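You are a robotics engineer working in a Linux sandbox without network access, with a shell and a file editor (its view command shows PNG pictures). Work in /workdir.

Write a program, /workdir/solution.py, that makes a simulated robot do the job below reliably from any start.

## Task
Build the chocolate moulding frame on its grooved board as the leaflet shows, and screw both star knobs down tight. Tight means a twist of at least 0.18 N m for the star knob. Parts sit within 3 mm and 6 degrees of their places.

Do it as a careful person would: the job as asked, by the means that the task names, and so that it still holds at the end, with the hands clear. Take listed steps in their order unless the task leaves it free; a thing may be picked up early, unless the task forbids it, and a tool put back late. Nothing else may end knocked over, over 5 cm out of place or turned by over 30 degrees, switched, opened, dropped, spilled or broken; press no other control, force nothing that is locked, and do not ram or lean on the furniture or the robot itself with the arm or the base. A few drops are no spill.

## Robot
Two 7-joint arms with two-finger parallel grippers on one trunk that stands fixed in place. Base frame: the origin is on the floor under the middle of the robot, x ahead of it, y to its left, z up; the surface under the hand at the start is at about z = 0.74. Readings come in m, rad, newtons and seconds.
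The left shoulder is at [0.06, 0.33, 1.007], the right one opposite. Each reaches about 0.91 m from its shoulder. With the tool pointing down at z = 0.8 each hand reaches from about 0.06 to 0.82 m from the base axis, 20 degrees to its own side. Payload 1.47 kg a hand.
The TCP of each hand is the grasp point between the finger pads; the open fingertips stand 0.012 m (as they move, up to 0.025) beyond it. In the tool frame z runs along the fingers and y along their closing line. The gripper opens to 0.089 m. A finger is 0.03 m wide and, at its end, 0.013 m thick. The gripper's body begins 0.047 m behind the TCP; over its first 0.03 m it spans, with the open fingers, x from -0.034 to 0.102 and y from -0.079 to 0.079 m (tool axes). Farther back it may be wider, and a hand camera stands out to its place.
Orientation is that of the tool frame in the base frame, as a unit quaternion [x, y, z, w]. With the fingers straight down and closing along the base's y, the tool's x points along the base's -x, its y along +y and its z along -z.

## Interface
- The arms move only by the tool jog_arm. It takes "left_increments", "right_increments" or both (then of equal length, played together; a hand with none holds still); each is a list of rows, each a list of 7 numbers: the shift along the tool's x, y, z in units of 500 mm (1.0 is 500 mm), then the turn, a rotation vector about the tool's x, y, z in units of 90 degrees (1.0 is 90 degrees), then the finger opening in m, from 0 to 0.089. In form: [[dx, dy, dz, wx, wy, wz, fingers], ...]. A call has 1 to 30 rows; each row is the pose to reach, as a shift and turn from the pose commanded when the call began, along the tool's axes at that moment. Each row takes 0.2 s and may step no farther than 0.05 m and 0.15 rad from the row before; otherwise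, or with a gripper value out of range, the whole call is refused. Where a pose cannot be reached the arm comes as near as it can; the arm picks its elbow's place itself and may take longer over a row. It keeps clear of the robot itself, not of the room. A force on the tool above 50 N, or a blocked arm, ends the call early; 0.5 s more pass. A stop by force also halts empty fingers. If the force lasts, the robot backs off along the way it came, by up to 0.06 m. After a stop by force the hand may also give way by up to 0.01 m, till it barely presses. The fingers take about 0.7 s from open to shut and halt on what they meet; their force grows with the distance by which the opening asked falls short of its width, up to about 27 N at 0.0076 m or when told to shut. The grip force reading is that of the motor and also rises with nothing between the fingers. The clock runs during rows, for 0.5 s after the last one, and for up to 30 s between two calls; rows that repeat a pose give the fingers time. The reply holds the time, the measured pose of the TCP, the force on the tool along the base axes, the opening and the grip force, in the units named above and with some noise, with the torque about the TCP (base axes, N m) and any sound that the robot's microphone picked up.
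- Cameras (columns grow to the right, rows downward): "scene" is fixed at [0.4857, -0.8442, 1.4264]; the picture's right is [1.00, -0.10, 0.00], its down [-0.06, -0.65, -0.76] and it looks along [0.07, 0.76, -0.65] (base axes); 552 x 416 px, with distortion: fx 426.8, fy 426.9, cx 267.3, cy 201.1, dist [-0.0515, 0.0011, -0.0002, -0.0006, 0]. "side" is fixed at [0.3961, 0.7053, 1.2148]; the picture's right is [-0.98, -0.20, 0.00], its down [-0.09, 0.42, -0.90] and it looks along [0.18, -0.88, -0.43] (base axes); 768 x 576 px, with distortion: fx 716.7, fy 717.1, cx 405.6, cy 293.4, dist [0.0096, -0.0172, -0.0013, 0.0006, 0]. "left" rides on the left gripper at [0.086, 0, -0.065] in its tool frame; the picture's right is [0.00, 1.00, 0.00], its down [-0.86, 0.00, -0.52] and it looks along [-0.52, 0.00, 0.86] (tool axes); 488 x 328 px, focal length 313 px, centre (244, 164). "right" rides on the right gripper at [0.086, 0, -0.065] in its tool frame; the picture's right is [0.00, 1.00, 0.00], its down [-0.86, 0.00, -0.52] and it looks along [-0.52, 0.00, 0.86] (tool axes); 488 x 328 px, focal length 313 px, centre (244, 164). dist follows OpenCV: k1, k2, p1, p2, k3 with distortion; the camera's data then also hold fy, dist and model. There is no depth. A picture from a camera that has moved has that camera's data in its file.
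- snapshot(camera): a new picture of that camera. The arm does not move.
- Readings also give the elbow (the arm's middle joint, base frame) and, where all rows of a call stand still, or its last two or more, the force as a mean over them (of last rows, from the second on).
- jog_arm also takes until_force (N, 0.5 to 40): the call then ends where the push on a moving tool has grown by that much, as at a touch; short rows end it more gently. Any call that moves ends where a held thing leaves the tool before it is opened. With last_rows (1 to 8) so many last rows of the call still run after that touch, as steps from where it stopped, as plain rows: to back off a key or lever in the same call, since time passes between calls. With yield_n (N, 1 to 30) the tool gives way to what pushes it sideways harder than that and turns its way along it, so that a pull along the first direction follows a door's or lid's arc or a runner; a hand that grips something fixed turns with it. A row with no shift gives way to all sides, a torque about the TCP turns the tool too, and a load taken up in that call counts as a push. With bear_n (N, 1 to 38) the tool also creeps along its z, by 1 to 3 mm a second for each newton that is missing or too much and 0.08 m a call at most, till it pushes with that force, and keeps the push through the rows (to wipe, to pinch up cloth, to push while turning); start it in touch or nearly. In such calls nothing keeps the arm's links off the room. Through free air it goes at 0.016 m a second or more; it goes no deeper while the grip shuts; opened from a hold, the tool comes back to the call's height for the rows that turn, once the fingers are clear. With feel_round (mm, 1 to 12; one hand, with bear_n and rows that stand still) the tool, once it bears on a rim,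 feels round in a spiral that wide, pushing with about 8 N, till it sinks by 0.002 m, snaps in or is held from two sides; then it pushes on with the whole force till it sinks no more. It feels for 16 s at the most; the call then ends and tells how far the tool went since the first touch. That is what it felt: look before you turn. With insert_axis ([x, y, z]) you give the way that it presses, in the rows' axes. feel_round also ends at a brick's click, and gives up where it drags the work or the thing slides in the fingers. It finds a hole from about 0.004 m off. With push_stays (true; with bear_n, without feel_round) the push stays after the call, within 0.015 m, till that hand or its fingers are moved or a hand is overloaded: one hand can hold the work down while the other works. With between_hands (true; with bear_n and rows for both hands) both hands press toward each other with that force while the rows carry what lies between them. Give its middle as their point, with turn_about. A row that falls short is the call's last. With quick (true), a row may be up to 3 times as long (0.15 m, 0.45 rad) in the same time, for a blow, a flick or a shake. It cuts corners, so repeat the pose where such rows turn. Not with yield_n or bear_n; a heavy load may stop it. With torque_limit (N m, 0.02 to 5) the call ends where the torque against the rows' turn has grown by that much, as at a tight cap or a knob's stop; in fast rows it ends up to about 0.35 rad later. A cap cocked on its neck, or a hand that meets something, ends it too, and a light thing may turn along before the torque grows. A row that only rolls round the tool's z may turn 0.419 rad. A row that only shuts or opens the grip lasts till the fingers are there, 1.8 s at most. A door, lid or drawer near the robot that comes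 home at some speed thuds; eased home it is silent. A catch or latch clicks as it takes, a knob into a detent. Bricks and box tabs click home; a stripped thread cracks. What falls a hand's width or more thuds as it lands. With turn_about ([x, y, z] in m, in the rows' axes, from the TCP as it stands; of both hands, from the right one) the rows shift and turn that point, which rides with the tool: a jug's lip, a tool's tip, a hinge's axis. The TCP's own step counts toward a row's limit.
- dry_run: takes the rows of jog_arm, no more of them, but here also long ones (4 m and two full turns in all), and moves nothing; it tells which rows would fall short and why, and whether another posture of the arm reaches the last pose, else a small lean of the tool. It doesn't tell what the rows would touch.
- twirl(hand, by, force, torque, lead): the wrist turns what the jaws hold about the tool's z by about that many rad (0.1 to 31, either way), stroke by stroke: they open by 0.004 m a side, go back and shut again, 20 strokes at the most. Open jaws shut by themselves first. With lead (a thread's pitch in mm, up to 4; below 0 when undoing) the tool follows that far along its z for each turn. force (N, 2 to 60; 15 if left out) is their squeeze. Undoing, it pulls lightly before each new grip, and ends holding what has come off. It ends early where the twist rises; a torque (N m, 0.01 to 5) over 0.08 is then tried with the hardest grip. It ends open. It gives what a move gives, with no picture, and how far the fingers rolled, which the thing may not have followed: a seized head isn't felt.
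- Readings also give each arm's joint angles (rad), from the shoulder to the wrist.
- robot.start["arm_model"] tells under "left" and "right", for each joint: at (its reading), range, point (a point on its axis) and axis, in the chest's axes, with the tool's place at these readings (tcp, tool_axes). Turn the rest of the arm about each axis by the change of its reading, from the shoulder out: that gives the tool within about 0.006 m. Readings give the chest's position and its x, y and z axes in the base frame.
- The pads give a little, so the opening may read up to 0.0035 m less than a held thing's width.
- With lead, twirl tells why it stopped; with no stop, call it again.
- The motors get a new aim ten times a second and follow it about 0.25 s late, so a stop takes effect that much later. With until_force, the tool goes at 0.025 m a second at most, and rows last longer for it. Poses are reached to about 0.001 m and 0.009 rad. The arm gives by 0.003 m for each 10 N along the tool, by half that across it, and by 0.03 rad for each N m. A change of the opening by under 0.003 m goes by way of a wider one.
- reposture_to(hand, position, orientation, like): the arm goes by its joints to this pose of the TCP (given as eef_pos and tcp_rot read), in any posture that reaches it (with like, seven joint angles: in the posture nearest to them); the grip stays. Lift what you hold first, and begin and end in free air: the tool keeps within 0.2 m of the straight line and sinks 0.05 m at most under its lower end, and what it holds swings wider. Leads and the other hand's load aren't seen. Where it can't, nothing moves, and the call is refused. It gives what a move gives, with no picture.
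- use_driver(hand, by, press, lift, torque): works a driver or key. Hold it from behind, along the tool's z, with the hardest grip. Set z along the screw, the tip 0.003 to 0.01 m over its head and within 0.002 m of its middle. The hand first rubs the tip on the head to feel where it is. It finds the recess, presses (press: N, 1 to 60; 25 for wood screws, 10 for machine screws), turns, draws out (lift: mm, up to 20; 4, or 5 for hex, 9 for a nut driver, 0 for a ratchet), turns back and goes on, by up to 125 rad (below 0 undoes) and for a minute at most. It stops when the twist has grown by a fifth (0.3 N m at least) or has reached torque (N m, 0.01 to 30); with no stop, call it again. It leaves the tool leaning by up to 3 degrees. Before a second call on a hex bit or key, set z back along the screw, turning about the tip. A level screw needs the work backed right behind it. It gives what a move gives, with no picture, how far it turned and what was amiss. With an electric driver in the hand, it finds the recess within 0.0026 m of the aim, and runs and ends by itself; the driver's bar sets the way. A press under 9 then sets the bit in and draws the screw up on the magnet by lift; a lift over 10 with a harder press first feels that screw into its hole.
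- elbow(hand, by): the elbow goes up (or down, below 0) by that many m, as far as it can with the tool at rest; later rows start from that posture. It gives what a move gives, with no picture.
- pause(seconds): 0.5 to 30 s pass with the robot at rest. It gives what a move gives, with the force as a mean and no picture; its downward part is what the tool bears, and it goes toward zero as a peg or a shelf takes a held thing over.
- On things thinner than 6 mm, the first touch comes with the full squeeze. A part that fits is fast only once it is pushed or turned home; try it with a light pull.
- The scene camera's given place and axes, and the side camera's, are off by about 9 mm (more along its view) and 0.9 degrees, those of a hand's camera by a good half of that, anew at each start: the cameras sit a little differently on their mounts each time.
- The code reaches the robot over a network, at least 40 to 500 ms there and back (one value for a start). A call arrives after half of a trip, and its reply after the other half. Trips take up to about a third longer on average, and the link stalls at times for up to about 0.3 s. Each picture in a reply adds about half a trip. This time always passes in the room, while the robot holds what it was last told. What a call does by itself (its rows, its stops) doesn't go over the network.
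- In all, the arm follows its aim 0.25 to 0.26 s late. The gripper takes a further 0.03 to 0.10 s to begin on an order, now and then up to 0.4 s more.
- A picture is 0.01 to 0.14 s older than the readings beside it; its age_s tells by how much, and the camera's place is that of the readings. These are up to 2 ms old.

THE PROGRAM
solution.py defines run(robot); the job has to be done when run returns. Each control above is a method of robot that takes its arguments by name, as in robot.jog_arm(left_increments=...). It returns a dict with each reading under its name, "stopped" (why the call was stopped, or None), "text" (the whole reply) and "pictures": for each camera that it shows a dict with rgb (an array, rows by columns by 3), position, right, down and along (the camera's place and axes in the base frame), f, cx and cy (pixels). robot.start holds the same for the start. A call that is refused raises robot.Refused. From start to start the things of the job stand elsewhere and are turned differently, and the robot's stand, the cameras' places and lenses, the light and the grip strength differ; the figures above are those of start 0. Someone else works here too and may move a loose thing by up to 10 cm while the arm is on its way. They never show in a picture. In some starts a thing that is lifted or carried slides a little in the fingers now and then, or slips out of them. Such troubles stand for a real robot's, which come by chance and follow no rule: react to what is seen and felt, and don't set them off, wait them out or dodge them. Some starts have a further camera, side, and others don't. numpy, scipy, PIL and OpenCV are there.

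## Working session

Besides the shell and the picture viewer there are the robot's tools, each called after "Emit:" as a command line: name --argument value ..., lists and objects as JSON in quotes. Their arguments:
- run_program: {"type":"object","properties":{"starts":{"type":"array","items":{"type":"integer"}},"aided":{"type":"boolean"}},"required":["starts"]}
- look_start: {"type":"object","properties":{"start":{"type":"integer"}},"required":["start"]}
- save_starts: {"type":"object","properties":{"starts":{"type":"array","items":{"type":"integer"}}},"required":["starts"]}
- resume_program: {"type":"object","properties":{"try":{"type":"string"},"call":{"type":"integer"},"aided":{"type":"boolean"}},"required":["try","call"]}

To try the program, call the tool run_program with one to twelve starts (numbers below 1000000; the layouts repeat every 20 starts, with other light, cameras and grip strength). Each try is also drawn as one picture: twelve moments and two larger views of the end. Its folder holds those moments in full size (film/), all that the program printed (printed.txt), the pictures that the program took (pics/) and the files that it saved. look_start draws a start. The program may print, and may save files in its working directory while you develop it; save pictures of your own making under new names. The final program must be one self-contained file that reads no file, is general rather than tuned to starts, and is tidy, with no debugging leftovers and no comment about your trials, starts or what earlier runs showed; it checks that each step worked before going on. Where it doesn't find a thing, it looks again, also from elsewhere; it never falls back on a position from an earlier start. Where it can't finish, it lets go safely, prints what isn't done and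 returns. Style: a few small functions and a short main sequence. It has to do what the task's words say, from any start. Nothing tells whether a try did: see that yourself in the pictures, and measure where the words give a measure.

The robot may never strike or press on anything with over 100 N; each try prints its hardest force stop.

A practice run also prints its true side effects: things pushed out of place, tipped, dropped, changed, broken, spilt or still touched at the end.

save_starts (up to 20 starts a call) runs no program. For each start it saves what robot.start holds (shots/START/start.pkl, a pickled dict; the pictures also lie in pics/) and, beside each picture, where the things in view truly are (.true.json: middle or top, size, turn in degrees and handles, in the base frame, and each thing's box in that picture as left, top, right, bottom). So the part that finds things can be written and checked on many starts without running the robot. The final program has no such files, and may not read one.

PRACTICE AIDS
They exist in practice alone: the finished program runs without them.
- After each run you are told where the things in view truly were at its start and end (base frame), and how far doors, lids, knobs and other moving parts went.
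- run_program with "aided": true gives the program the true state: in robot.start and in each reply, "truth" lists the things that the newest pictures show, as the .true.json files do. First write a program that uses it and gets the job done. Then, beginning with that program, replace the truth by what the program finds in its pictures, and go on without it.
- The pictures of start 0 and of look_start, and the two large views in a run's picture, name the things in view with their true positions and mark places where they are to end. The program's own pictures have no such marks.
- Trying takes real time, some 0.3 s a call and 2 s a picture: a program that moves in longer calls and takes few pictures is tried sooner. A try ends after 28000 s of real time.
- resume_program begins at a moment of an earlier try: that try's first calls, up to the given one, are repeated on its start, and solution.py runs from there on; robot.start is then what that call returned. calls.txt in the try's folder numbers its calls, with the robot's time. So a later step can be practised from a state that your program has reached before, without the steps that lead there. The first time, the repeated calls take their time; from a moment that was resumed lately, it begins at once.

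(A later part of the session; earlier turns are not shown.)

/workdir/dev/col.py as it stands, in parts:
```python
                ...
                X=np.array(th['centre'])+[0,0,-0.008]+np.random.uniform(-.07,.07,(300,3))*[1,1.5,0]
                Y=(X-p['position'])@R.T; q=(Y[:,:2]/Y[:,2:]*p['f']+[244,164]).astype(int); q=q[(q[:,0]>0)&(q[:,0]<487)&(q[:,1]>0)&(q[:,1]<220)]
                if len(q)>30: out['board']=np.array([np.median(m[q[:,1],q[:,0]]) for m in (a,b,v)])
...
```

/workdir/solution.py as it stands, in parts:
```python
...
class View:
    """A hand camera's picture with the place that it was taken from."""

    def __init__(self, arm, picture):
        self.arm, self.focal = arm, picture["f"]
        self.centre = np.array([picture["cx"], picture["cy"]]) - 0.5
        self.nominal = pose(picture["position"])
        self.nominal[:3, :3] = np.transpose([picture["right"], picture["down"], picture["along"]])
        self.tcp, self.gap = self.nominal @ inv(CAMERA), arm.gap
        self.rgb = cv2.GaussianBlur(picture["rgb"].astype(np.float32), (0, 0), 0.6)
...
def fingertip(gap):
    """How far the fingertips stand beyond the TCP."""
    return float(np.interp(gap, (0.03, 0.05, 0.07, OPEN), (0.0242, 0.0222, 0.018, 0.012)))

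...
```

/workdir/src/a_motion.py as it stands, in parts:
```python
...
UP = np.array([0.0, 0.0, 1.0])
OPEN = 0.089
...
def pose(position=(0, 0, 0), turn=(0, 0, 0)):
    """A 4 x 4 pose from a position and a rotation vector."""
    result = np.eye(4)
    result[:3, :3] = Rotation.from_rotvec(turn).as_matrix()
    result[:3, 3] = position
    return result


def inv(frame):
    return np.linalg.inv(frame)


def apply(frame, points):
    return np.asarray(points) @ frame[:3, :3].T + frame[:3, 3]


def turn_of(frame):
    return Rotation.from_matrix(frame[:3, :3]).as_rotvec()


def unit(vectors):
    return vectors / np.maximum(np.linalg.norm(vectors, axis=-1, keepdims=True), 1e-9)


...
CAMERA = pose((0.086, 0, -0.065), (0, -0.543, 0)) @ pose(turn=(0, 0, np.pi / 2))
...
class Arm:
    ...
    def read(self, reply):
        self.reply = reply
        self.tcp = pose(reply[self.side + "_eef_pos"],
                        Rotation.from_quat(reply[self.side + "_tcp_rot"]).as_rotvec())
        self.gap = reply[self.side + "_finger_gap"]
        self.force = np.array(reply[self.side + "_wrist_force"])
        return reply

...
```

View /workdir/pics/m1.png

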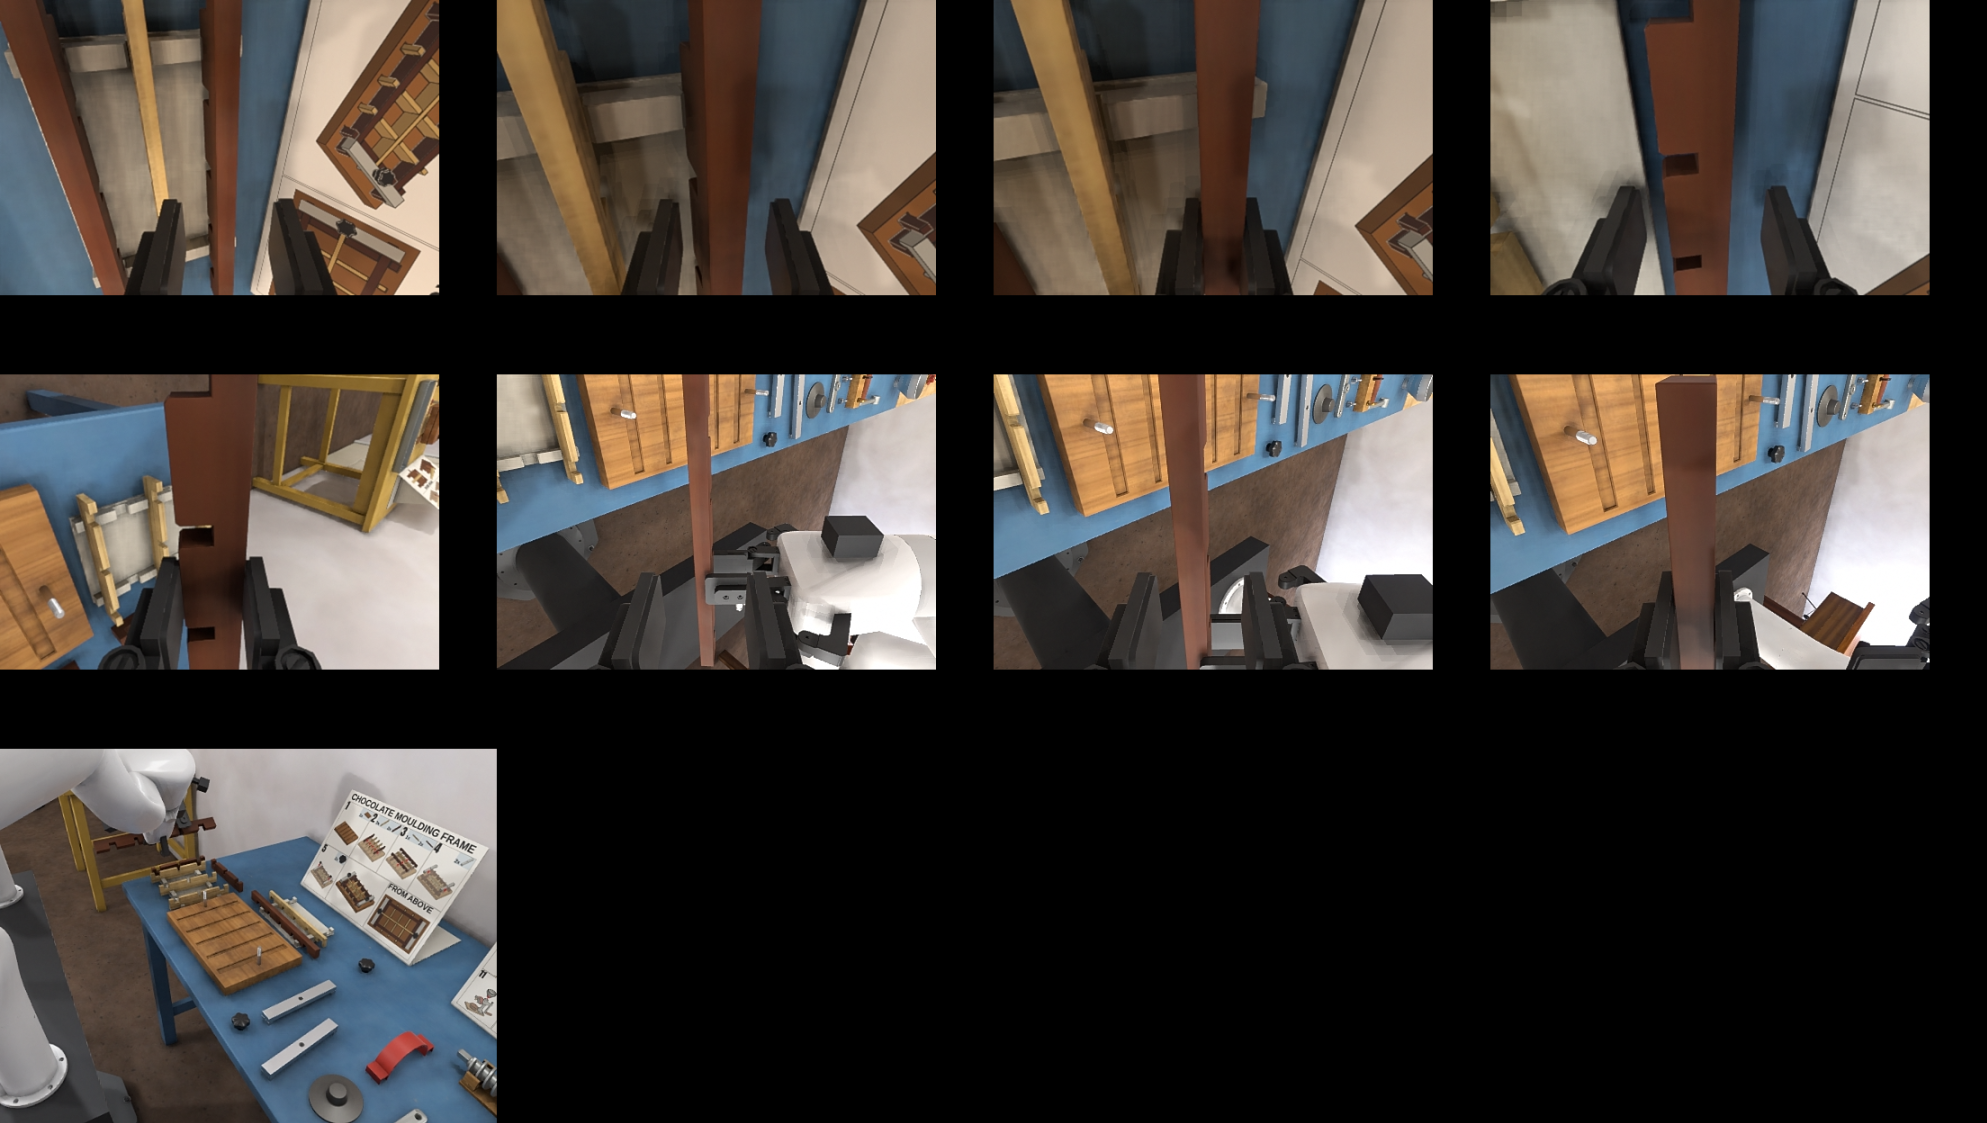

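```bash
cd /workdir
cat > src/b_shapes.py <<'E'


# ---------------------------------------------------------------- shapes of the parts

TABLE = 0.74
BOARD_HEIGHT = 0.029
PITCH, RAIL_OFFSET, STUD = 0.054, 0.068, 0.1315


def span(size, middle=0.0):
    return middle - size / 2, middle + size / 2


def block(x, y, z):
    """Corners of a box from its three ranges."""
    return np.array([(a, b, c) for a in x for b in y for c in z], float)


def rectangle(x, y, z):
    return np.array([(x[0], y[0], z), (x[1], y[0], z), (x[1], y[1], z), (x[0], y[1], z)])


def ring(radius, z, count=24):
    angle = np.arange(count) * 2 * np.pi / count
    return np.c_[radius * np.cos(angle), radius * np.sin(angle), np.full(count, z)]


def line(a, b, spacing=0.003):
    """Points between two corners, each with the line's direction."""
    count = max(int(np.linalg.norm(b - a) / spacing), 1)
    return np.array([(a + (b - a) * (k + 0.5) / count, unit(b - a)) for k in range(count)])


def loop(corners, spacing=0.003):
    return np.vstack([line(a, b, spacing) for a, b in zip(corners, np.roll(corners, -1, axis=0))])


def jutting_edges(boxes, spacings):
    """Points on the convex edges of a union of boxes, spaced by the edge's axis."""
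    rows = np.vstack([line(box[i], box[i + bit], spacing) for box in boxes
                      for bit, spacing in zip((4, 2, 1), spacings) for i in range(8) if not i & bit])
    around = rows[:, :1] + 1e-4 * block((-1, 1), (-1, 1), (-1, 1))
    inside = np.any([((around > b[0]) & (around < b[7])).all(2) for b in boxes], axis=0)
    return rows[inside.sum(1) <= 2]


class Kind:
    """A sort of part: x runs along it, y across it, z points up once it is in its place.

    Convex pieces make up its body, edges may form its outline, marks are lines within its faces.
    """

    def __init__(self, name, colour, size, pieces, edges, marks=()):
        self.name, self.colour, self.size, self.pieces = name, colour, np.array(size), pieces
        self.edges, self.marks = edges, np.reshape(marks, (-1, 2, 3))


def notched(name, colour, size, notches, depth, marks=()):
    """A bar with notches (middle, width) cut into its top, or from below if depth is negative."""
    length, thickness, height = size
    cuts = [-length / 2, *[x for middle, width in notches for x in span(width, middle)], length / 2]
    rim = np.sign(depth) * height / 2
    levels = sorted((-rim, rim - depth)), sorted((rim - depth, rim))
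    boxes = [block(x, span(thickness), z) for k, x in enumerate(zip(cuts, cuts[1:]))
             for z in levels[:2 - k % 2]]
    return Kind(name, colour, size, boxes, jutting_edges(boxes, (0.004, 0.0015, 0.002)), marks)


def slat(name, colour, thickness):
    notches = [(-RAIL_OFFSET, 0.0152), (0, 0.0092), (RAIL_OFFSET, 0.0152)]
    mouths = [line(*block((x,), span(thickness - 0.002), (0.015,)), 0.0005)
              for middle, width in notches for x in span(width + 0.002, middle)]
    return notched(name, colour, (0.176, thickness, 0.030), notches, 0.013, np.vstack(mouths))


def rail(name, colour, length, thickness):
    notches = [(k * PITCH, 0.0152 if abs(k) == 2 else 0.0092) for k in range(-2, 3)]
    return notched(name, colour, (length, thickness, 0.026), notches, -0.013)


def grooved_board():
    """The board's frame lies in its top face."""
    x, y = span(0.316), span(0.2)
    rims = [rectangle(span(0.018 if abs(k) == 2 else 0.012, k * PITCH), span(0.1796), 0)
            for k in range(-2, 3)]
    body = [block(x, y, (-BOARD_HEIGHT, 0))]
    return Kind("board", "board", (0.316, 0.2, 0.0), body, jutting_edges(body, [0.004] * 3),
                np.vstack([loop(r, 0.006) for r in rims + [rectangle(x, y, 0)]]))


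def star_knob():
    radius = 0.0165 + 0.0015 * np.cos(np.arange(48) * np.pi / 4)
    low, high, hub = ring(radius, 0.0, 48), ring(radius, 0.010, 48), ring(0.009, -0.012)
    lobes = [np.vstack([np.roll(rim, 4 - 8 * k, axis=0)[:9] for rim in (low, high)]
                       + [[(0, 0, 0), (0, 0, 0.012)]]) for k in range(6)]
    return Kind("star knob", "black", (0.036, 0.031, 0.024), lobes + [np.vstack([hub, ring(0.009, 0)])],
                np.vstack([loop(low), loop(high), loop(hub)]))


BOARD = grooved_board()
CROSS_SLAT, END_SLAT = slat("cross slat", "pale", 0.008), slat("end slat", "dark", 0.014)
DIVIDING_RAIL = rail("dividing rail", "pale", 0.246, 0.008)
SIDE_RAIL = rail("side rail", "dark", 0.292, 0.014)
CLAMP_BAR = notched("clamp bar", "metal", (0.172, 0.024, 0.020), [(0, 0.154)], -0.008,
                    loop(ring(0.005, 0.010)))
KNOB = star_knob()


class Thing:
    def __init__(self, kind, frame):
        self.kind, self.frame, self.score = kind, frame, 0.0

    def solids(self):
        return [apply(self.frame, piece) for piece in self.kind.pieces]

    def coloured(self):
        """What shows the thing's own colour: upright metal faces only mirror their surroundings."""
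        if self.kind.colour != "metal":
            return self.solids()
        axis = np.argmax(abs(self.frame[2, :3]))
        heights = [piece[:, axis] * self.frame[2, axis] for piece in self.kind.pieces]
        return [solid[h > h.mean()] for solid, h in zip(self.solids(), heights)]
E
cat > src/c_vision.py <<'E'


# ---------------------------------------------------------------- pictures

def ramp(values, zero, one):
    return np.clip((values - zero) / (one - zero), 0, 1)


def sample(image, pixels):
    pixels = np.clip(pixels, -9, 999).astype(np.float32)
    return cv2.remap(image, pixels[..., 0], pixels[..., 1], cv2.INTER_LINEAR)


def colour_maps(rgb, arm):
    """How well each pixel fits each material; the blue table gives the white balance."""
    logs = np.log(rgb + 2)
    ratios, light = logs[..., :2] - logs[..., 1:], rgb.mean(2)
    blue = (ratios.sum(2) < -0.3) & (light > 40)
    if blue.mean() > 0.15:
        arm.tints.append(np.median(ratios[blue], axis=0) - (-0.35, -0.23))
    tint = np.median(arm.tints, axis=0) if arm.tints else (0, 0)
    red, yellow = ratios[..., 0] - float(tint[0]), ratios[..., 1] - float(tint[1])
    warmth, hue = red + yellow, red - 0.7 * yellow
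    grey = ramp(abs(warmth + 0.06), 0.3, 0.18)
    return {"table": ramp(warmth, -0.3, -0.45) * ramp(light, 10, 25),
            "board": ramp(warmth, 0.35, 0.5) * ramp(hue, -0.11, -0.07) * ramp(hue, 0.14, 0.08),
            "pale": ramp(warmth, 0.15, 0.28) * ramp(hue, -0.055, -0.095),
            "dark": ramp(warmth, 0.3, 0.45) * ramp(hue, 0.06, 0.12) * ramp(hue, 0.55, 0.4),
            "metal": grey * ramp(light, 90, 130),
            "black": ramp(abs(warmth), 0.38, 0.25) * ramp(light, 110, 80)}


class View:
    """A hand camera's picture with the place that it was taken from."""

    def __init__(self, arm, picture):
        self.arm, self.focal = arm, picture["f"]
        self.centre = np.array([picture["cx"], picture["cy"]]) - 0.5
        self.nominal = pose(picture["position"])
        self.nominal[:3, :3] = np.transpose([picture["right"], picture["down"], picture["along"]])
        self.tcp = self.nominal @ inv(CAMERA)
        self.rgb = cv2.GaussianBlur(picture["rgb"].astype(np.float32), (0, 0), 0.7)
        self.colours = colour_maps(self.rgb, arm)
        self.sight = np.pad(np.ones(np.subtract(self.rgb.shape[:2], 6), np.float32), 3)
        self.hide([apply(self.tcp, piece) for piece in fingers(arm.gap, 0.002)])

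    @property
    def camera(self):
        return self.nominal @ pose(self.arm.mount[:3], self.arm.mount[3:])

    def project(self, points):
        camera = self.camera
        local = (points - camera[:3, 3]) @ camera[:3, :3]
        return local[..., :2] / np.maximum(local[..., 2:], 0.005) * self.focal + self.centre

    def paint(self, solids):
        """The mask of convex solids, with soft borders."""
        mask = np.zeros(np.multiply(self.sight.shape, 4), np.uint8)
        for solid in solids:
            corners = np.round(self.project(solid) * 4 + 1.5).astype(np.int32)
            cv2.fillConvexPoly(mask, cv2.convexHull(corners), 255)
        return cv2.resize(mask, self.sight.shape[::-1], interpolation=cv2.INTER_AREA) / np.float32(255)

    def hide(self, solids):
        self.sight *= cv2.erode(1 - self.paint(solids), np.ones((5, 5)))


def fingertip(gap):
    """How far the fingertips stand beyond the TCP."""
    return float(np.interp(gap, (0.03, 0.05, 0.07, OPEN), (0.0242, 0.0222, 0.018, 0.012)))


def fingers(gap, margin=0.0):
    """The two fingers in the tool frame."""
    tip, inner = fingertip(gap) + margin, gap / 2
    finger = np.vstack([block(span(0.030 + 2 * margin), (inner, inner + 0.013 + margin), (tip,)),
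                        block(span(0.034 + 2 * margin), (inner, inner + 0.030 + margin), (-0.045,))])
    return [finger, finger * (1, -1, 1)]


# ---------------------------------------------------------------- fitting shapes to pictures

def visible_lines(thing, view):
    """Points on the outline and marks in sight: model rows, pixels, outward normals, outline flags."""
    facing = (inv(thing.frame) @ view.camera)[2, 3] > thing.kind.size[2] / 2
    rows = np.vstack([thing.kind.edges, thing.kind.marks[:None if facing else 0]])
    pixels = view.project(apply(thing.frame, rows[:, 0]))
    normals = unit(view.project(apply(thing.frame, rows[:, 0] + 1e-4 * rows[:, 1])) - pixels)[:, ::-1] * (1, -1)
    across = pixels[:, None] + normals[:, None] * np.array([[-1.5], [0], [1.5]])
    before, on, after = sample(view.paint(thing.coloured()), across).T
    outline = np.arange(len(rows)) < len(thing.kind.edges)
    keep = np.where(outline, (abs(before - after) > 0.8) & (on < 0.9), before + after > 1.9)
    keep &= sample(view.sight, across).min(1) > 0.9
    normals[before < after] *= -1
    return rows[keep], pixels[keep], normals[keep], outline[keep]


def find_edges(thing, view, reach):
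    """For each visible model point, the edge that the picture shows within reach pixels of it."""
    rows, pixels, normals, outline = visible_lines(thing, view)
    if not len(rows):
        return rows, pixels, normals, outline
    steps = np.arange(-reach - 2, reach + 2.1, 0.5)
    paths = pixels[:, None] + normals[:, None] * steps[:, None]
    rgb, own = sample(view.rgb, paths), sample(view.colours[thing.kind.colour], paths)
    change = np.linalg.norm(rgb[:, 6:-2] - rgb[:, 2:-6], axis=2) * sample(view.sight, paths)[:, 4:-4]
    inner, outer = own[:, :-8], own[:, 8:]
    fitting = np.where(outline[:, None], inner * (1 - outer), np.maximum(inner, outer))
    peak = change >= cv2.dilate(change, np.ones((1, 5)))
    strength = peak * fitting * np.sqrt(change / 12) * (change > 8)
    best = np.argmax(strength * (1 - 0.4 * abs(steps[4:-4]) / reach), axis=1)
    return rows, pixels + normals * steps[best + 4, None], normals, strength[np.arange(len(rows)), best] > 0.3


def align(thing, views, slack, reaches=(12, 8, 5, 3, 2), arms=()):
    """Move the thing onto its edges in the pictures, and with it the camera mounts of the given arms.

    slack tells how far it may be off, along and about its own axes.
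    """
    start = thing.frame
    slack = np.concatenate([slack] + [MOUNT_SLACK] * len(arms))
    values = np.concatenate([np.zeros(6)] + [arm.mount for arm in arms])

    def misfit(values, edges):
        thing.frame = start @ pose(values[:3], values[3:6])
        for arm, mount in zip(arms, values[6:].reshape(-1, 6)):
            arm.mount = mount
        return np.concatenate([((view.project(apply(thing.frame, rows[:, 0])) - pixels) * normals).sum(1)
                               for view, (rows, pixels, normals, _) in zip(views, edges)])

    for reach in reaches:
        edges = [find_edges(thing, view, reach) for view in views]
        found = np.concatenate([edge[3] for edge in edges])
        errors = misfit(values, edges)
        slopes = np.transpose([(misfit(values + 1e-5 * nudge, edges) - errors) / 1e-5
                               for nudge in np.eye(len(values))])
        change = np.zeros(len(values))
        for scale in np.geomspace(reach, reach / 4, 8):
            weighted = slopes.T * found / (1 + ((errors + slopes @ change) / scale) ** 2) ** 2 / 4
            change = -np.linalg.solve(weighted @ slopes + np.diag(slack ** -2.0),
                                      weighted @ errors + values / slack ** 2)
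        values = values + change
        errors = misfit(values, edges)
    hits = found & (abs(errors) < 1.3)
    lengthwise = np.concatenate([abs(edge[0][:, 1, 0]) > 0.7 for edge in edges])
    thing.score = np.sqrt(np.prod([hits[group].sum() / (group.sum() + 3) for group in (lengthwise, ~lengthwise)]))
    return thing.score


MOUNT_SLACK = np.array([0.006, 0.006, 0.008, 0.01, 0.01, 0.01])
FREE = np.array([0.02, 0.02, 0.01, 0.1, 0.05, 0.1])
FLAT = np.array([0.02, 0.02, 0.002, 0.002, 0.002, 0.1])
E
cat > dev/load.py <<'E'
import pickle,glob,time,sys
for f in sorted(glob.glob('/workdir/src/*.py')): exec(compile(open(f).read(),f,'exec'))
np.set_printoptions(precision=2,suppress=True,linewidth=200)
class FakeArm:
    def __init__(s,side): s.side=side; s.mount=np.zeros(6); s.gap=0.089; s.tints=[]
KINDS={k.name:k for k in (CROSS_SLAT,END_SLAT,DIVIDING_RAIL,SIDE_RAIL,CLAMP_BAR,KNOB)}
DATA=['007_start1','007_start17','007_start3','007_start13','006_start4','006_start15']
def truth_thing(t):
    if t['name']=='grooved board': return Thing(BOARD,pose([*t['centre'][:2],0.74+BOARD_HEIGHT],UP*np.radians(t['yaw'])))
    if t['name'] not in KINDS: return None
    return Thing(KINDS[t['name']],pose(t['centre'],UP*np.radians(t['yaw']+(90 if t['name']=='clamp bar' else 0)))@pose(turn=(np.radians(t['tilt']),0,0)))
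def load(r):
    log,truth=pickle.load(open(f'/workdir/runs/{r}/log.pkl','rb'))
    arms={s:FakeArm(s) for s in('left','right')}; views=[]
    for side,p,tcp,gap in log:
        arms[side].gap=gap; views.append(View(arms[side],p))
    th=[x for x in map(truth_thing,truth) if x]
    return arms,views,[t for t in th if t.kind is BOARD][0],[t for t in th if t.kind is not BOARD]
PAL=dict(table=(200,80,0),board=(0,110,255),pale=(0,255,255),dark=(0,0,200),metal=(255,255,255),black=(0,200,0))
def classes(v):
    return np.clip(sum(v.colours[c][...,None]*np.array(PAL[c]) for c in PAL)*(0.4+0.6*v.sight[...,None]),0,255).astype(np.uint8)
def overlay(v,things,S=1):
    im=cv2.resize(v.rgb[...,::-1].astype(np.uint8),None,fx=S,fy=S,interpolation=cv2.INTER_CUBIC)
    for t in things:
        rows,px,n,ok=find_edges(t,v,2)
        if not len(rows): continue
        q=v.project(apply(t.frame,rows[:,0])); e=abs(((q-px)*n).sum(1))
        for p,o in zip(q,ok&(e<1.3)):
            cv2.circle(im,tuple(np.round((p+0.5)*S-0.5).astype(int).tolist()),S//2,(0,255,0) if o else (255,0,255),-1)
    return im
def sheet(ims,cols,out='/workdir/pics/m1.png'):
    ims=list(ims)+[np.zeros_like(ims[0])]*(-len(ims)%cols)
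    cv2.imwrite(out,np.vstack([np.hstack(ims[i:i+cols]) for i in range(0,len(ims),cols)]))
def diff(t,u):
    d=inv(u.frame)@t.frame
    if d[0,0]<0 and t.kind is not KNOB: d=d@pose(turn=UP*np.pi)
    return np.r_[d[:3,3]*1000,np.degrees(turn_of(d))]
E
cat > dev/t1.py <<'E'
exec(open('dev/load.py').read())
ims=[]
for r in DATA:
    arms,views,board,th=load(r)
    b=Thing(BOARD,board.frame@pose((0.004,-0.004,0),(0,0,0.02)))
    t0=time.time(); s=align(b,views[4:8]+views[12:16],FLAT*[1,1,3,1,1,1],(24,16,10,6,4,3,2,2),list(arms.values()))
    print(r,round(s,2),diff(b,board),[a.mount*1000 for a in arms.values()],round(time.time()-t0,1))
    for t in th:
        u=Thing(t.kind,t.frame@pose((0.003,0.003,0),(0,0,0.01))); t0=time.time()
        s=align(u,views,FREE); print('   ',t.kind.name,round(s,2),diff(u,t),round(time.time()-t0,1)) if r in DATA[:2] else 0
    ims+=[classes(views[i]) for i in (1,2,10,13)]
sheet(ims[:16],4)
E
python3 dev/t1.py
```

```text
007_start1 0.83 [-0.59  0.52  1.27  0.02  0.04  0.53] [array([ 1.88, -2.5 , -3.86,  8.96, 11.84, -6.12]), array([ 0.54,  2.  , -1.56,  1.49,  9.54, -7.56])] 0.7
    end slat 0.58 [ 1.55  0.36  3.59  0.32 -1.21  0.08] 0.4
    cross slat 0.47 [-2.26  0.72  2.51  1.96 -0.64  0.25] 0.4
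    cross slat 0.54 [ 2.06  0.98  1.85 -2.3  -1.19  0.12] 0.3
    cross slat 0.61 [-3.18  0.64  7.45 -0.96  1.74 -0.19] 0.4
    end slat 0.53 [ 0.78 -0.05  2.54 -0.15  0.2  -1.19] 0.3
    side rail 0.73 [-2.11  0.32  2.    0.95  0.14  0.53] 0.4
    dividing rail 0.58 [-2.9  -0.56  3.66  1.37 -0.4  -0.03] 0.3
    side rail 0.74 [ 3.    2.41 -0.54  1.36  0.45 -0.26] 0.3
    clamp bar 0.58 [ 1.37  2.06  4.02 -0.08 -0.87 -0.9 ] 0.2
    clamp bar 0.58 [ 1.87  1.71  1.39  0.5  -0.52 -0.98] 0.3
    star knob 0.41 [ 2.69  3.85  2.29 -0.39  0.07  0.38] 0.3
    star knob 0.35 [-0.97  2.15  3.47  0.21  0.06  0.77] 0.2
007_start17 0.82 [-0.52 -0.09 -1.56 -0.   -0.   -0.02] [array([-0.65, -1.07, -8.83, -0.07,  6.99,  5.24]), array([-1.59, -4.67,  2.62,  1.9 , -6.84, 13.33])] 0.8
    end slat 0.8 [-2.41 -0.3  -0.02 -0.14  0.5  -0.3 ] 0.4
    cross slat 0.62 [ 2.25  0.27 -0.16  0.55  0.04 -0.57] 0.4
    cross slat 0.69 [-1.74 -0.26  0.75 -1.23  0.52 -0.38] 0.3
    cross slat 0.7 [-0.79 -0.03  0.53 -1.55  0.37 -0.24] 0.2
    end slat 0.66 [-1.2  -0.31 -0.04 -0.63  0.55  0.15] 0.4
    side rail 0.84 [ 1.28  0.47 -0.62  1.97  0.19 -0.25] 0.5
    dividing rail 0.59 [ 1.92  0.49 -0.16 -0.73  0.13 -0.27] 0.4
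    side rail 0.47 [ 3.31  2.05 -2.38  1.45  0.35 -0.07] 0.4
    clamp bar 0.74 [-0.36  0.77 -0.38  2.89 -0.18 -0.41] 0.4
    clamp bar 0.87 [ 1.54  1.45  0.74  0.94 -0.25 -0.31] 0.4
    star knob 0.44 [-0.78 -1.23  3.44  0.04 -0.06  0.07] 0.3
    star knob 0.36 [-0.27 -0.36  5.4  -0.06  0.03  0.5 ] 0.3
007_start3 0.83 [-0.27 -0.37  1.56  0.13  0.03  0.62] [array([2.05, 3.81, 2.18, 5.82, 7.14, 0.73]), array([ -0.13,   0.15, -13.46,  -3.57,  -1.04, -14.26])] 1.2
007_start13 0.87 [-0.27 -0.42  0.38  0.06 -0.05  0.49] [array([ 4.04,  4.69, -2.91, -0.39, -0.48, -2.91]), array([-5.61, -0.27,  5.36,  3.06,  1.67,  1.92])] 0.9
006_start4 0.85 [ 0.6   0.71 -1.77 -0.02 -0.1  -0.15] [array([-3.58,  2.19, -8.96,  7.27, -1.91, -4.23]), array([ 1.94,  0.54,  3.54, -2.3 ,  5.49,  2.37])] 1.0
006_start15 0.84 [-0.41  0.05 -1.45 -0.05 -0.05 -0.12] [array([ 4.12,  1.09, -9.6 ,  8.78,  0.69, 12.94]), array([  4.89,   1.55, -10.81,   2.62,  -2.27,  11.78])] 0.9
```

View /workdir/pics/m1.png

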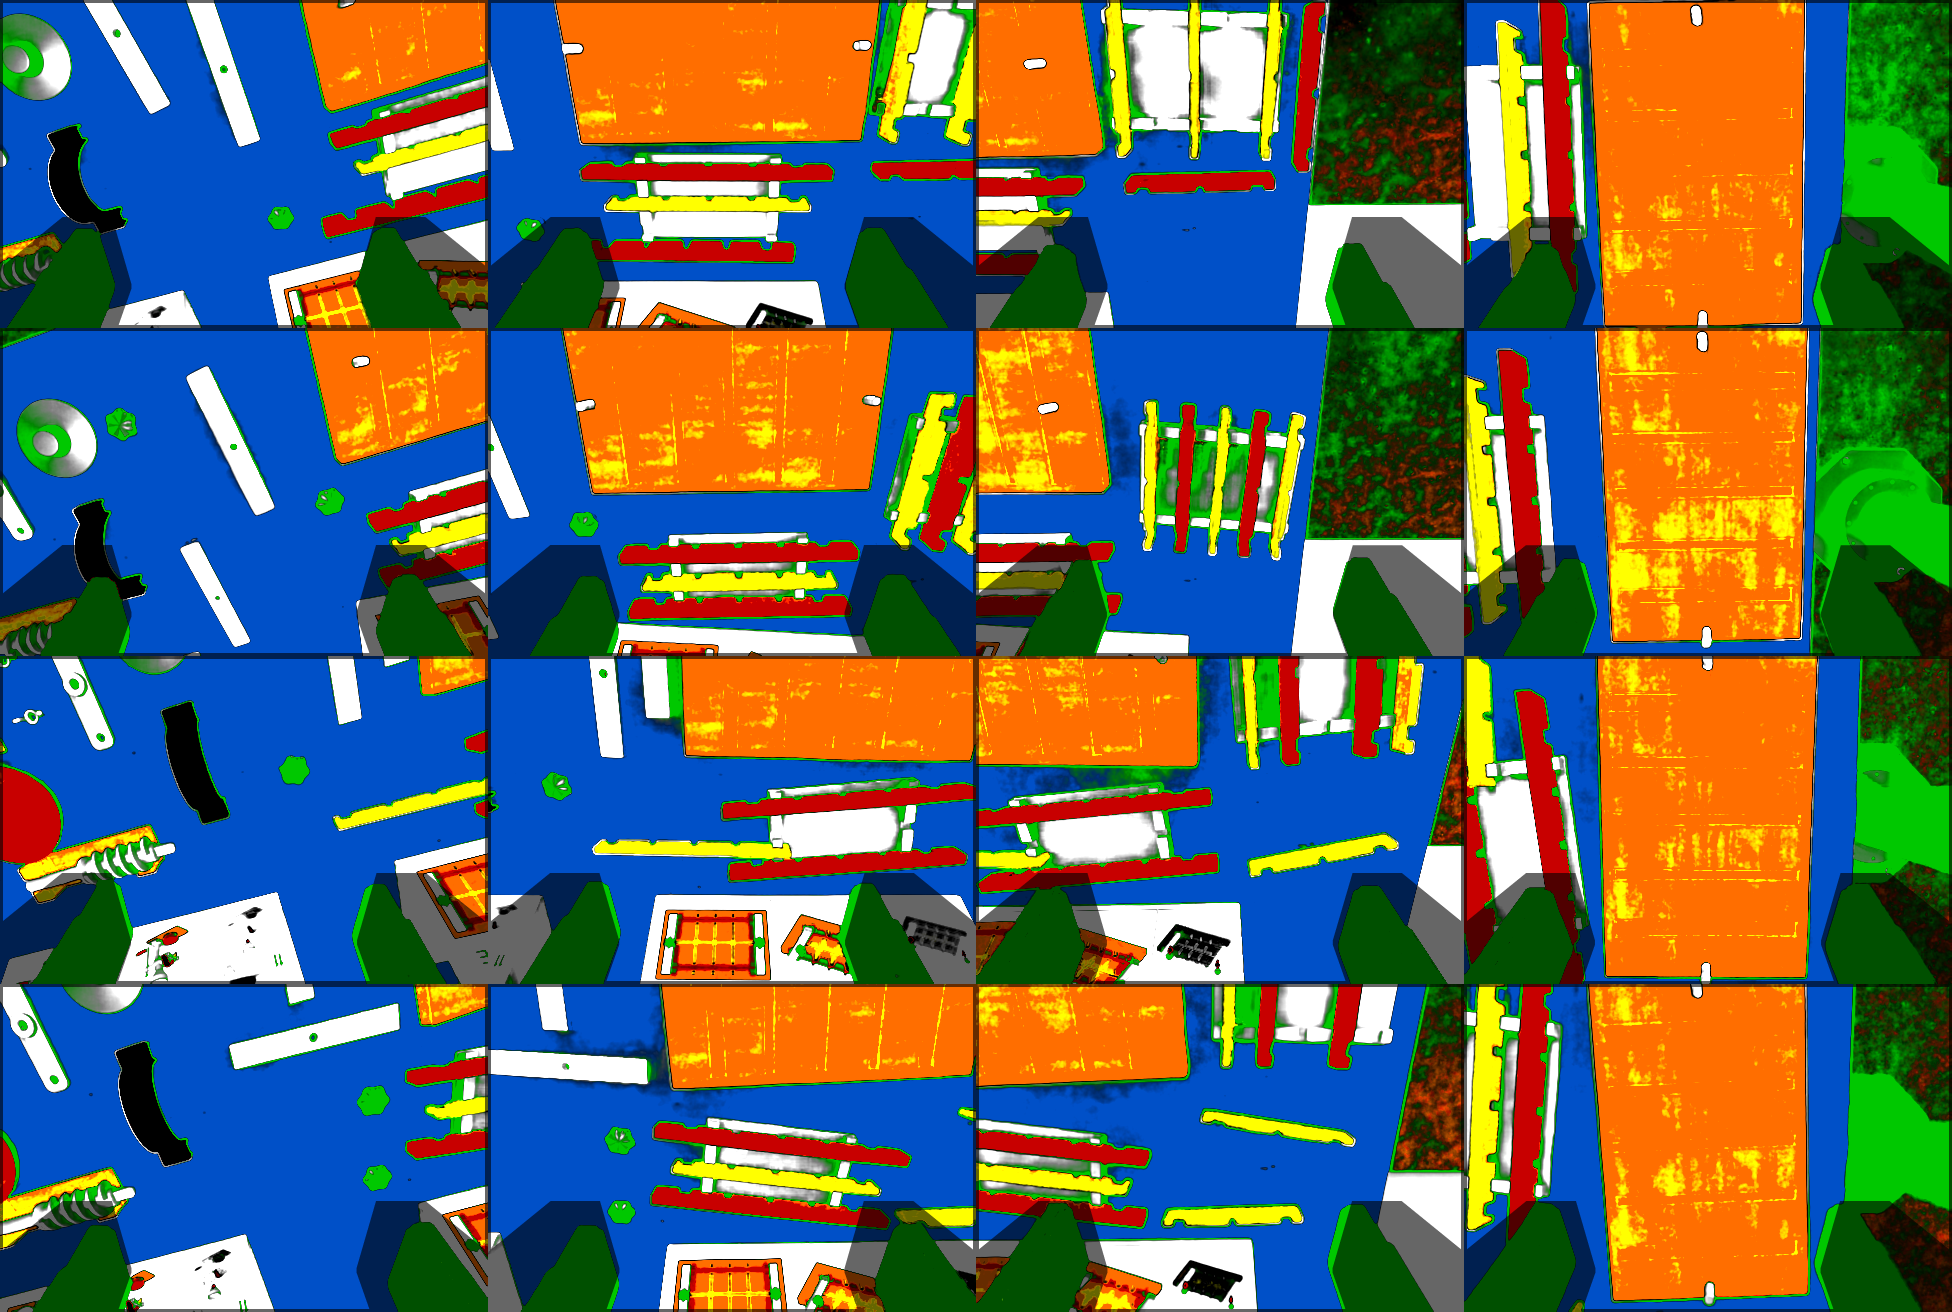

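```bash
cd /workdir && cat > dev/t1.py <<'E'
exec(open('dev/load.py').read())
for r in DATA:
    arms,views,board,th=load(r)
    b=Thing(BOARD,board.frame@pose((0.004,-0.004,0),(0,0,0.02)))
    for k in range(3):
        s=align(b,views[4:8]+views[12:16],FLAT*[1,1,3,1,1,1],(24,16,10,6,4,3,2,2) if k==0 else (3,2,2,2),list(arms.values()))
        print(r,round(s,2),diff(b,board),[a.mount*1000 for a in arms.values()])
    if r==DATA[0]:
        for t in th: align(t,views,FREE)
        sheet([overlay(views[i],th+[b],2) for i in (2,4,10,14)],2)
E
python3 dev/t1.py
```

```text
007_start1 0.83 [-0.59  0.52  1.27  0.02  0.04  0.53] [array([ 1.88, -2.5 , -3.86,  8.96, 11.84, -6.12]), array([ 0.54,  2.  , -1.56,  1.49,  9.54, -7.56])]
007_start1 0.82 [-0.59  0.52  1.26  0.02  0.05  0.52] [array([ 1.83, -2.52, -3.84,  8.9 , 11.95, -5.9 ]), array([ 0.58,  2.05, -1.54,  1.65,  9.43, -7.6 ])]
007_start1 0.83 [-0.58  0.5   1.26  0.03  0.05  0.53] [array([ 1.89, -2.5 , -3.87,  9.  , 11.81, -6.11]), array([ 0.56,  2.03, -1.55,  1.57,  9.51, -7.72])]
007_start17 0.82 [-0.52 -0.09 -1.56 -0.   -0.   -0.02] [array([-0.65, -1.07, -8.83, -0.07,  6.99,  5.24]), array([-1.59, -4.67,  2.62,  1.9 , -6.84, 13.33])]
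007_start17 0.82 [-0.52 -0.08 -1.57 -0.01 -0.01 -0.01] [array([-0.64, -1.02, -8.84,  0.1 ,  6.92,  5.12]), array([-1.67, -4.7 ,  2.63,  1.82, -6.55, 13.08])]
007_start17 0.82 [-0.52 -0.07 -1.59 -0.01 -0.   -0.01] [array([-0.68, -1.08, -8.83, -0.06,  7.04,  5.22]), array([-1.58, -4.62,  2.66,  2.05, -6.82, 13.17])]
007_start3 0.83 [-0.27 -0.37  1.56  0.13  0.03  0.62] [array([2.05, 3.81, 2.18, 5.82, 7.14, 0.73]), array([ -0.13,   0.15, -13.46,  -3.57,  -1.04, -14.26])]
007_start3 0.83 [-0.28 -0.41  1.54  0.19  0.04  0.59] [array([2.24, 3.64, 2.21, 5.31, 6.54, 1.17]), array([ -0.04,   0.12, -13.43,  -3.64,  -1.33, -13.83])]
007_start3 0.82 [-0.27 -0.41  1.56  0.22  0.04  0.59] [array([2.26, 3.64, 2.19, 5.31, 6.5 , 1.2 ]), array([ -0.05,   0.17, -13.45,  -3.51,  -1.29, -13.82])]
007_start13 0.87 [-0.27 -0.42  0.38  0.06 -0.05  0.49] [array([ 4.04,  4.69, -2.91, -0.39, -0.48, -2.91]), array([-5.61, -0.27,  5.36,  3.06,  1.67,  1.92])]
007_start13 0.87 [-0.29 -0.45  0.38  0.1  -0.07  0.5 ] [array([ 4.05,  4.58, -2.91, -0.73, -0.49, -3.09]), array([-5.62, -0.16,  5.38,  3.39,  1.7 ,  1.78])]
007_start13 0.87 [-0.29 -0.48  0.37  0.12 -0.08  0.49] [array([ 4.06,  4.53, -2.91, -0.85, -0.56, -3.02]), array([-5.57, -0.09,  5.4 ,  3.6 ,  1.56,  1.88])]
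006_start4 0.85 [ 0.6   0.71 -1.77 -0.02 -0.1  -0.15] [array([-3.58,  2.19, -8.96,  7.27, -1.91, -4.23]), array([ 1.94,  0.54,  3.54, -2.3 ,  5.49,  2.37])]
006_start4 0.85 [ 0.58  0.72 -1.79 -0.03 -0.13 -0.16] [array([-3.54,  2.11, -8.92,  7.03, -2.05, -4.25]), array([ 1.93,  0.57,  3.57, -2.21,  5.48,  2.5 ])]
006_start4 0.85 [ 0.57  0.72 -1.79 -0.04 -0.14 -0.16] [array([-3.57,  2.09, -8.92,  6.96, -1.98, -4.22]), array([ 1.92,  0.6 ,  3.57, -2.1 ,  5.54,  2.53])]
006_start15 0.84 [-0.41  0.05 -1.45 -0.05 -0.05 -0.12] [array([ 4.12,  1.09, -9.6 ,  8.78,  0.69, 12.94]), array([  4.89,   1.55, -10.81,   2.62,  -2.27,  11.78])]
006_start15 0.84 [-0.41  0.09 -1.42 -0.08 -0.06 -0.08] [array([ 4.07,  1.3 , -9.82,  9.43,  0.82, 11.65]), array([  4.79,   1.61, -10.83,   2.78,  -1.93,  11.17])]
006_start15 0.84 [-0.41  0.09 -1.43 -0.1  -0.06 -0.09] [array([ 4.08,  1.29, -9.81,  9.41,  0.8 , 11.67]), array([  4.8 ,   1.61, -10.81,   2.75,  -1.97,  11.19])]
```

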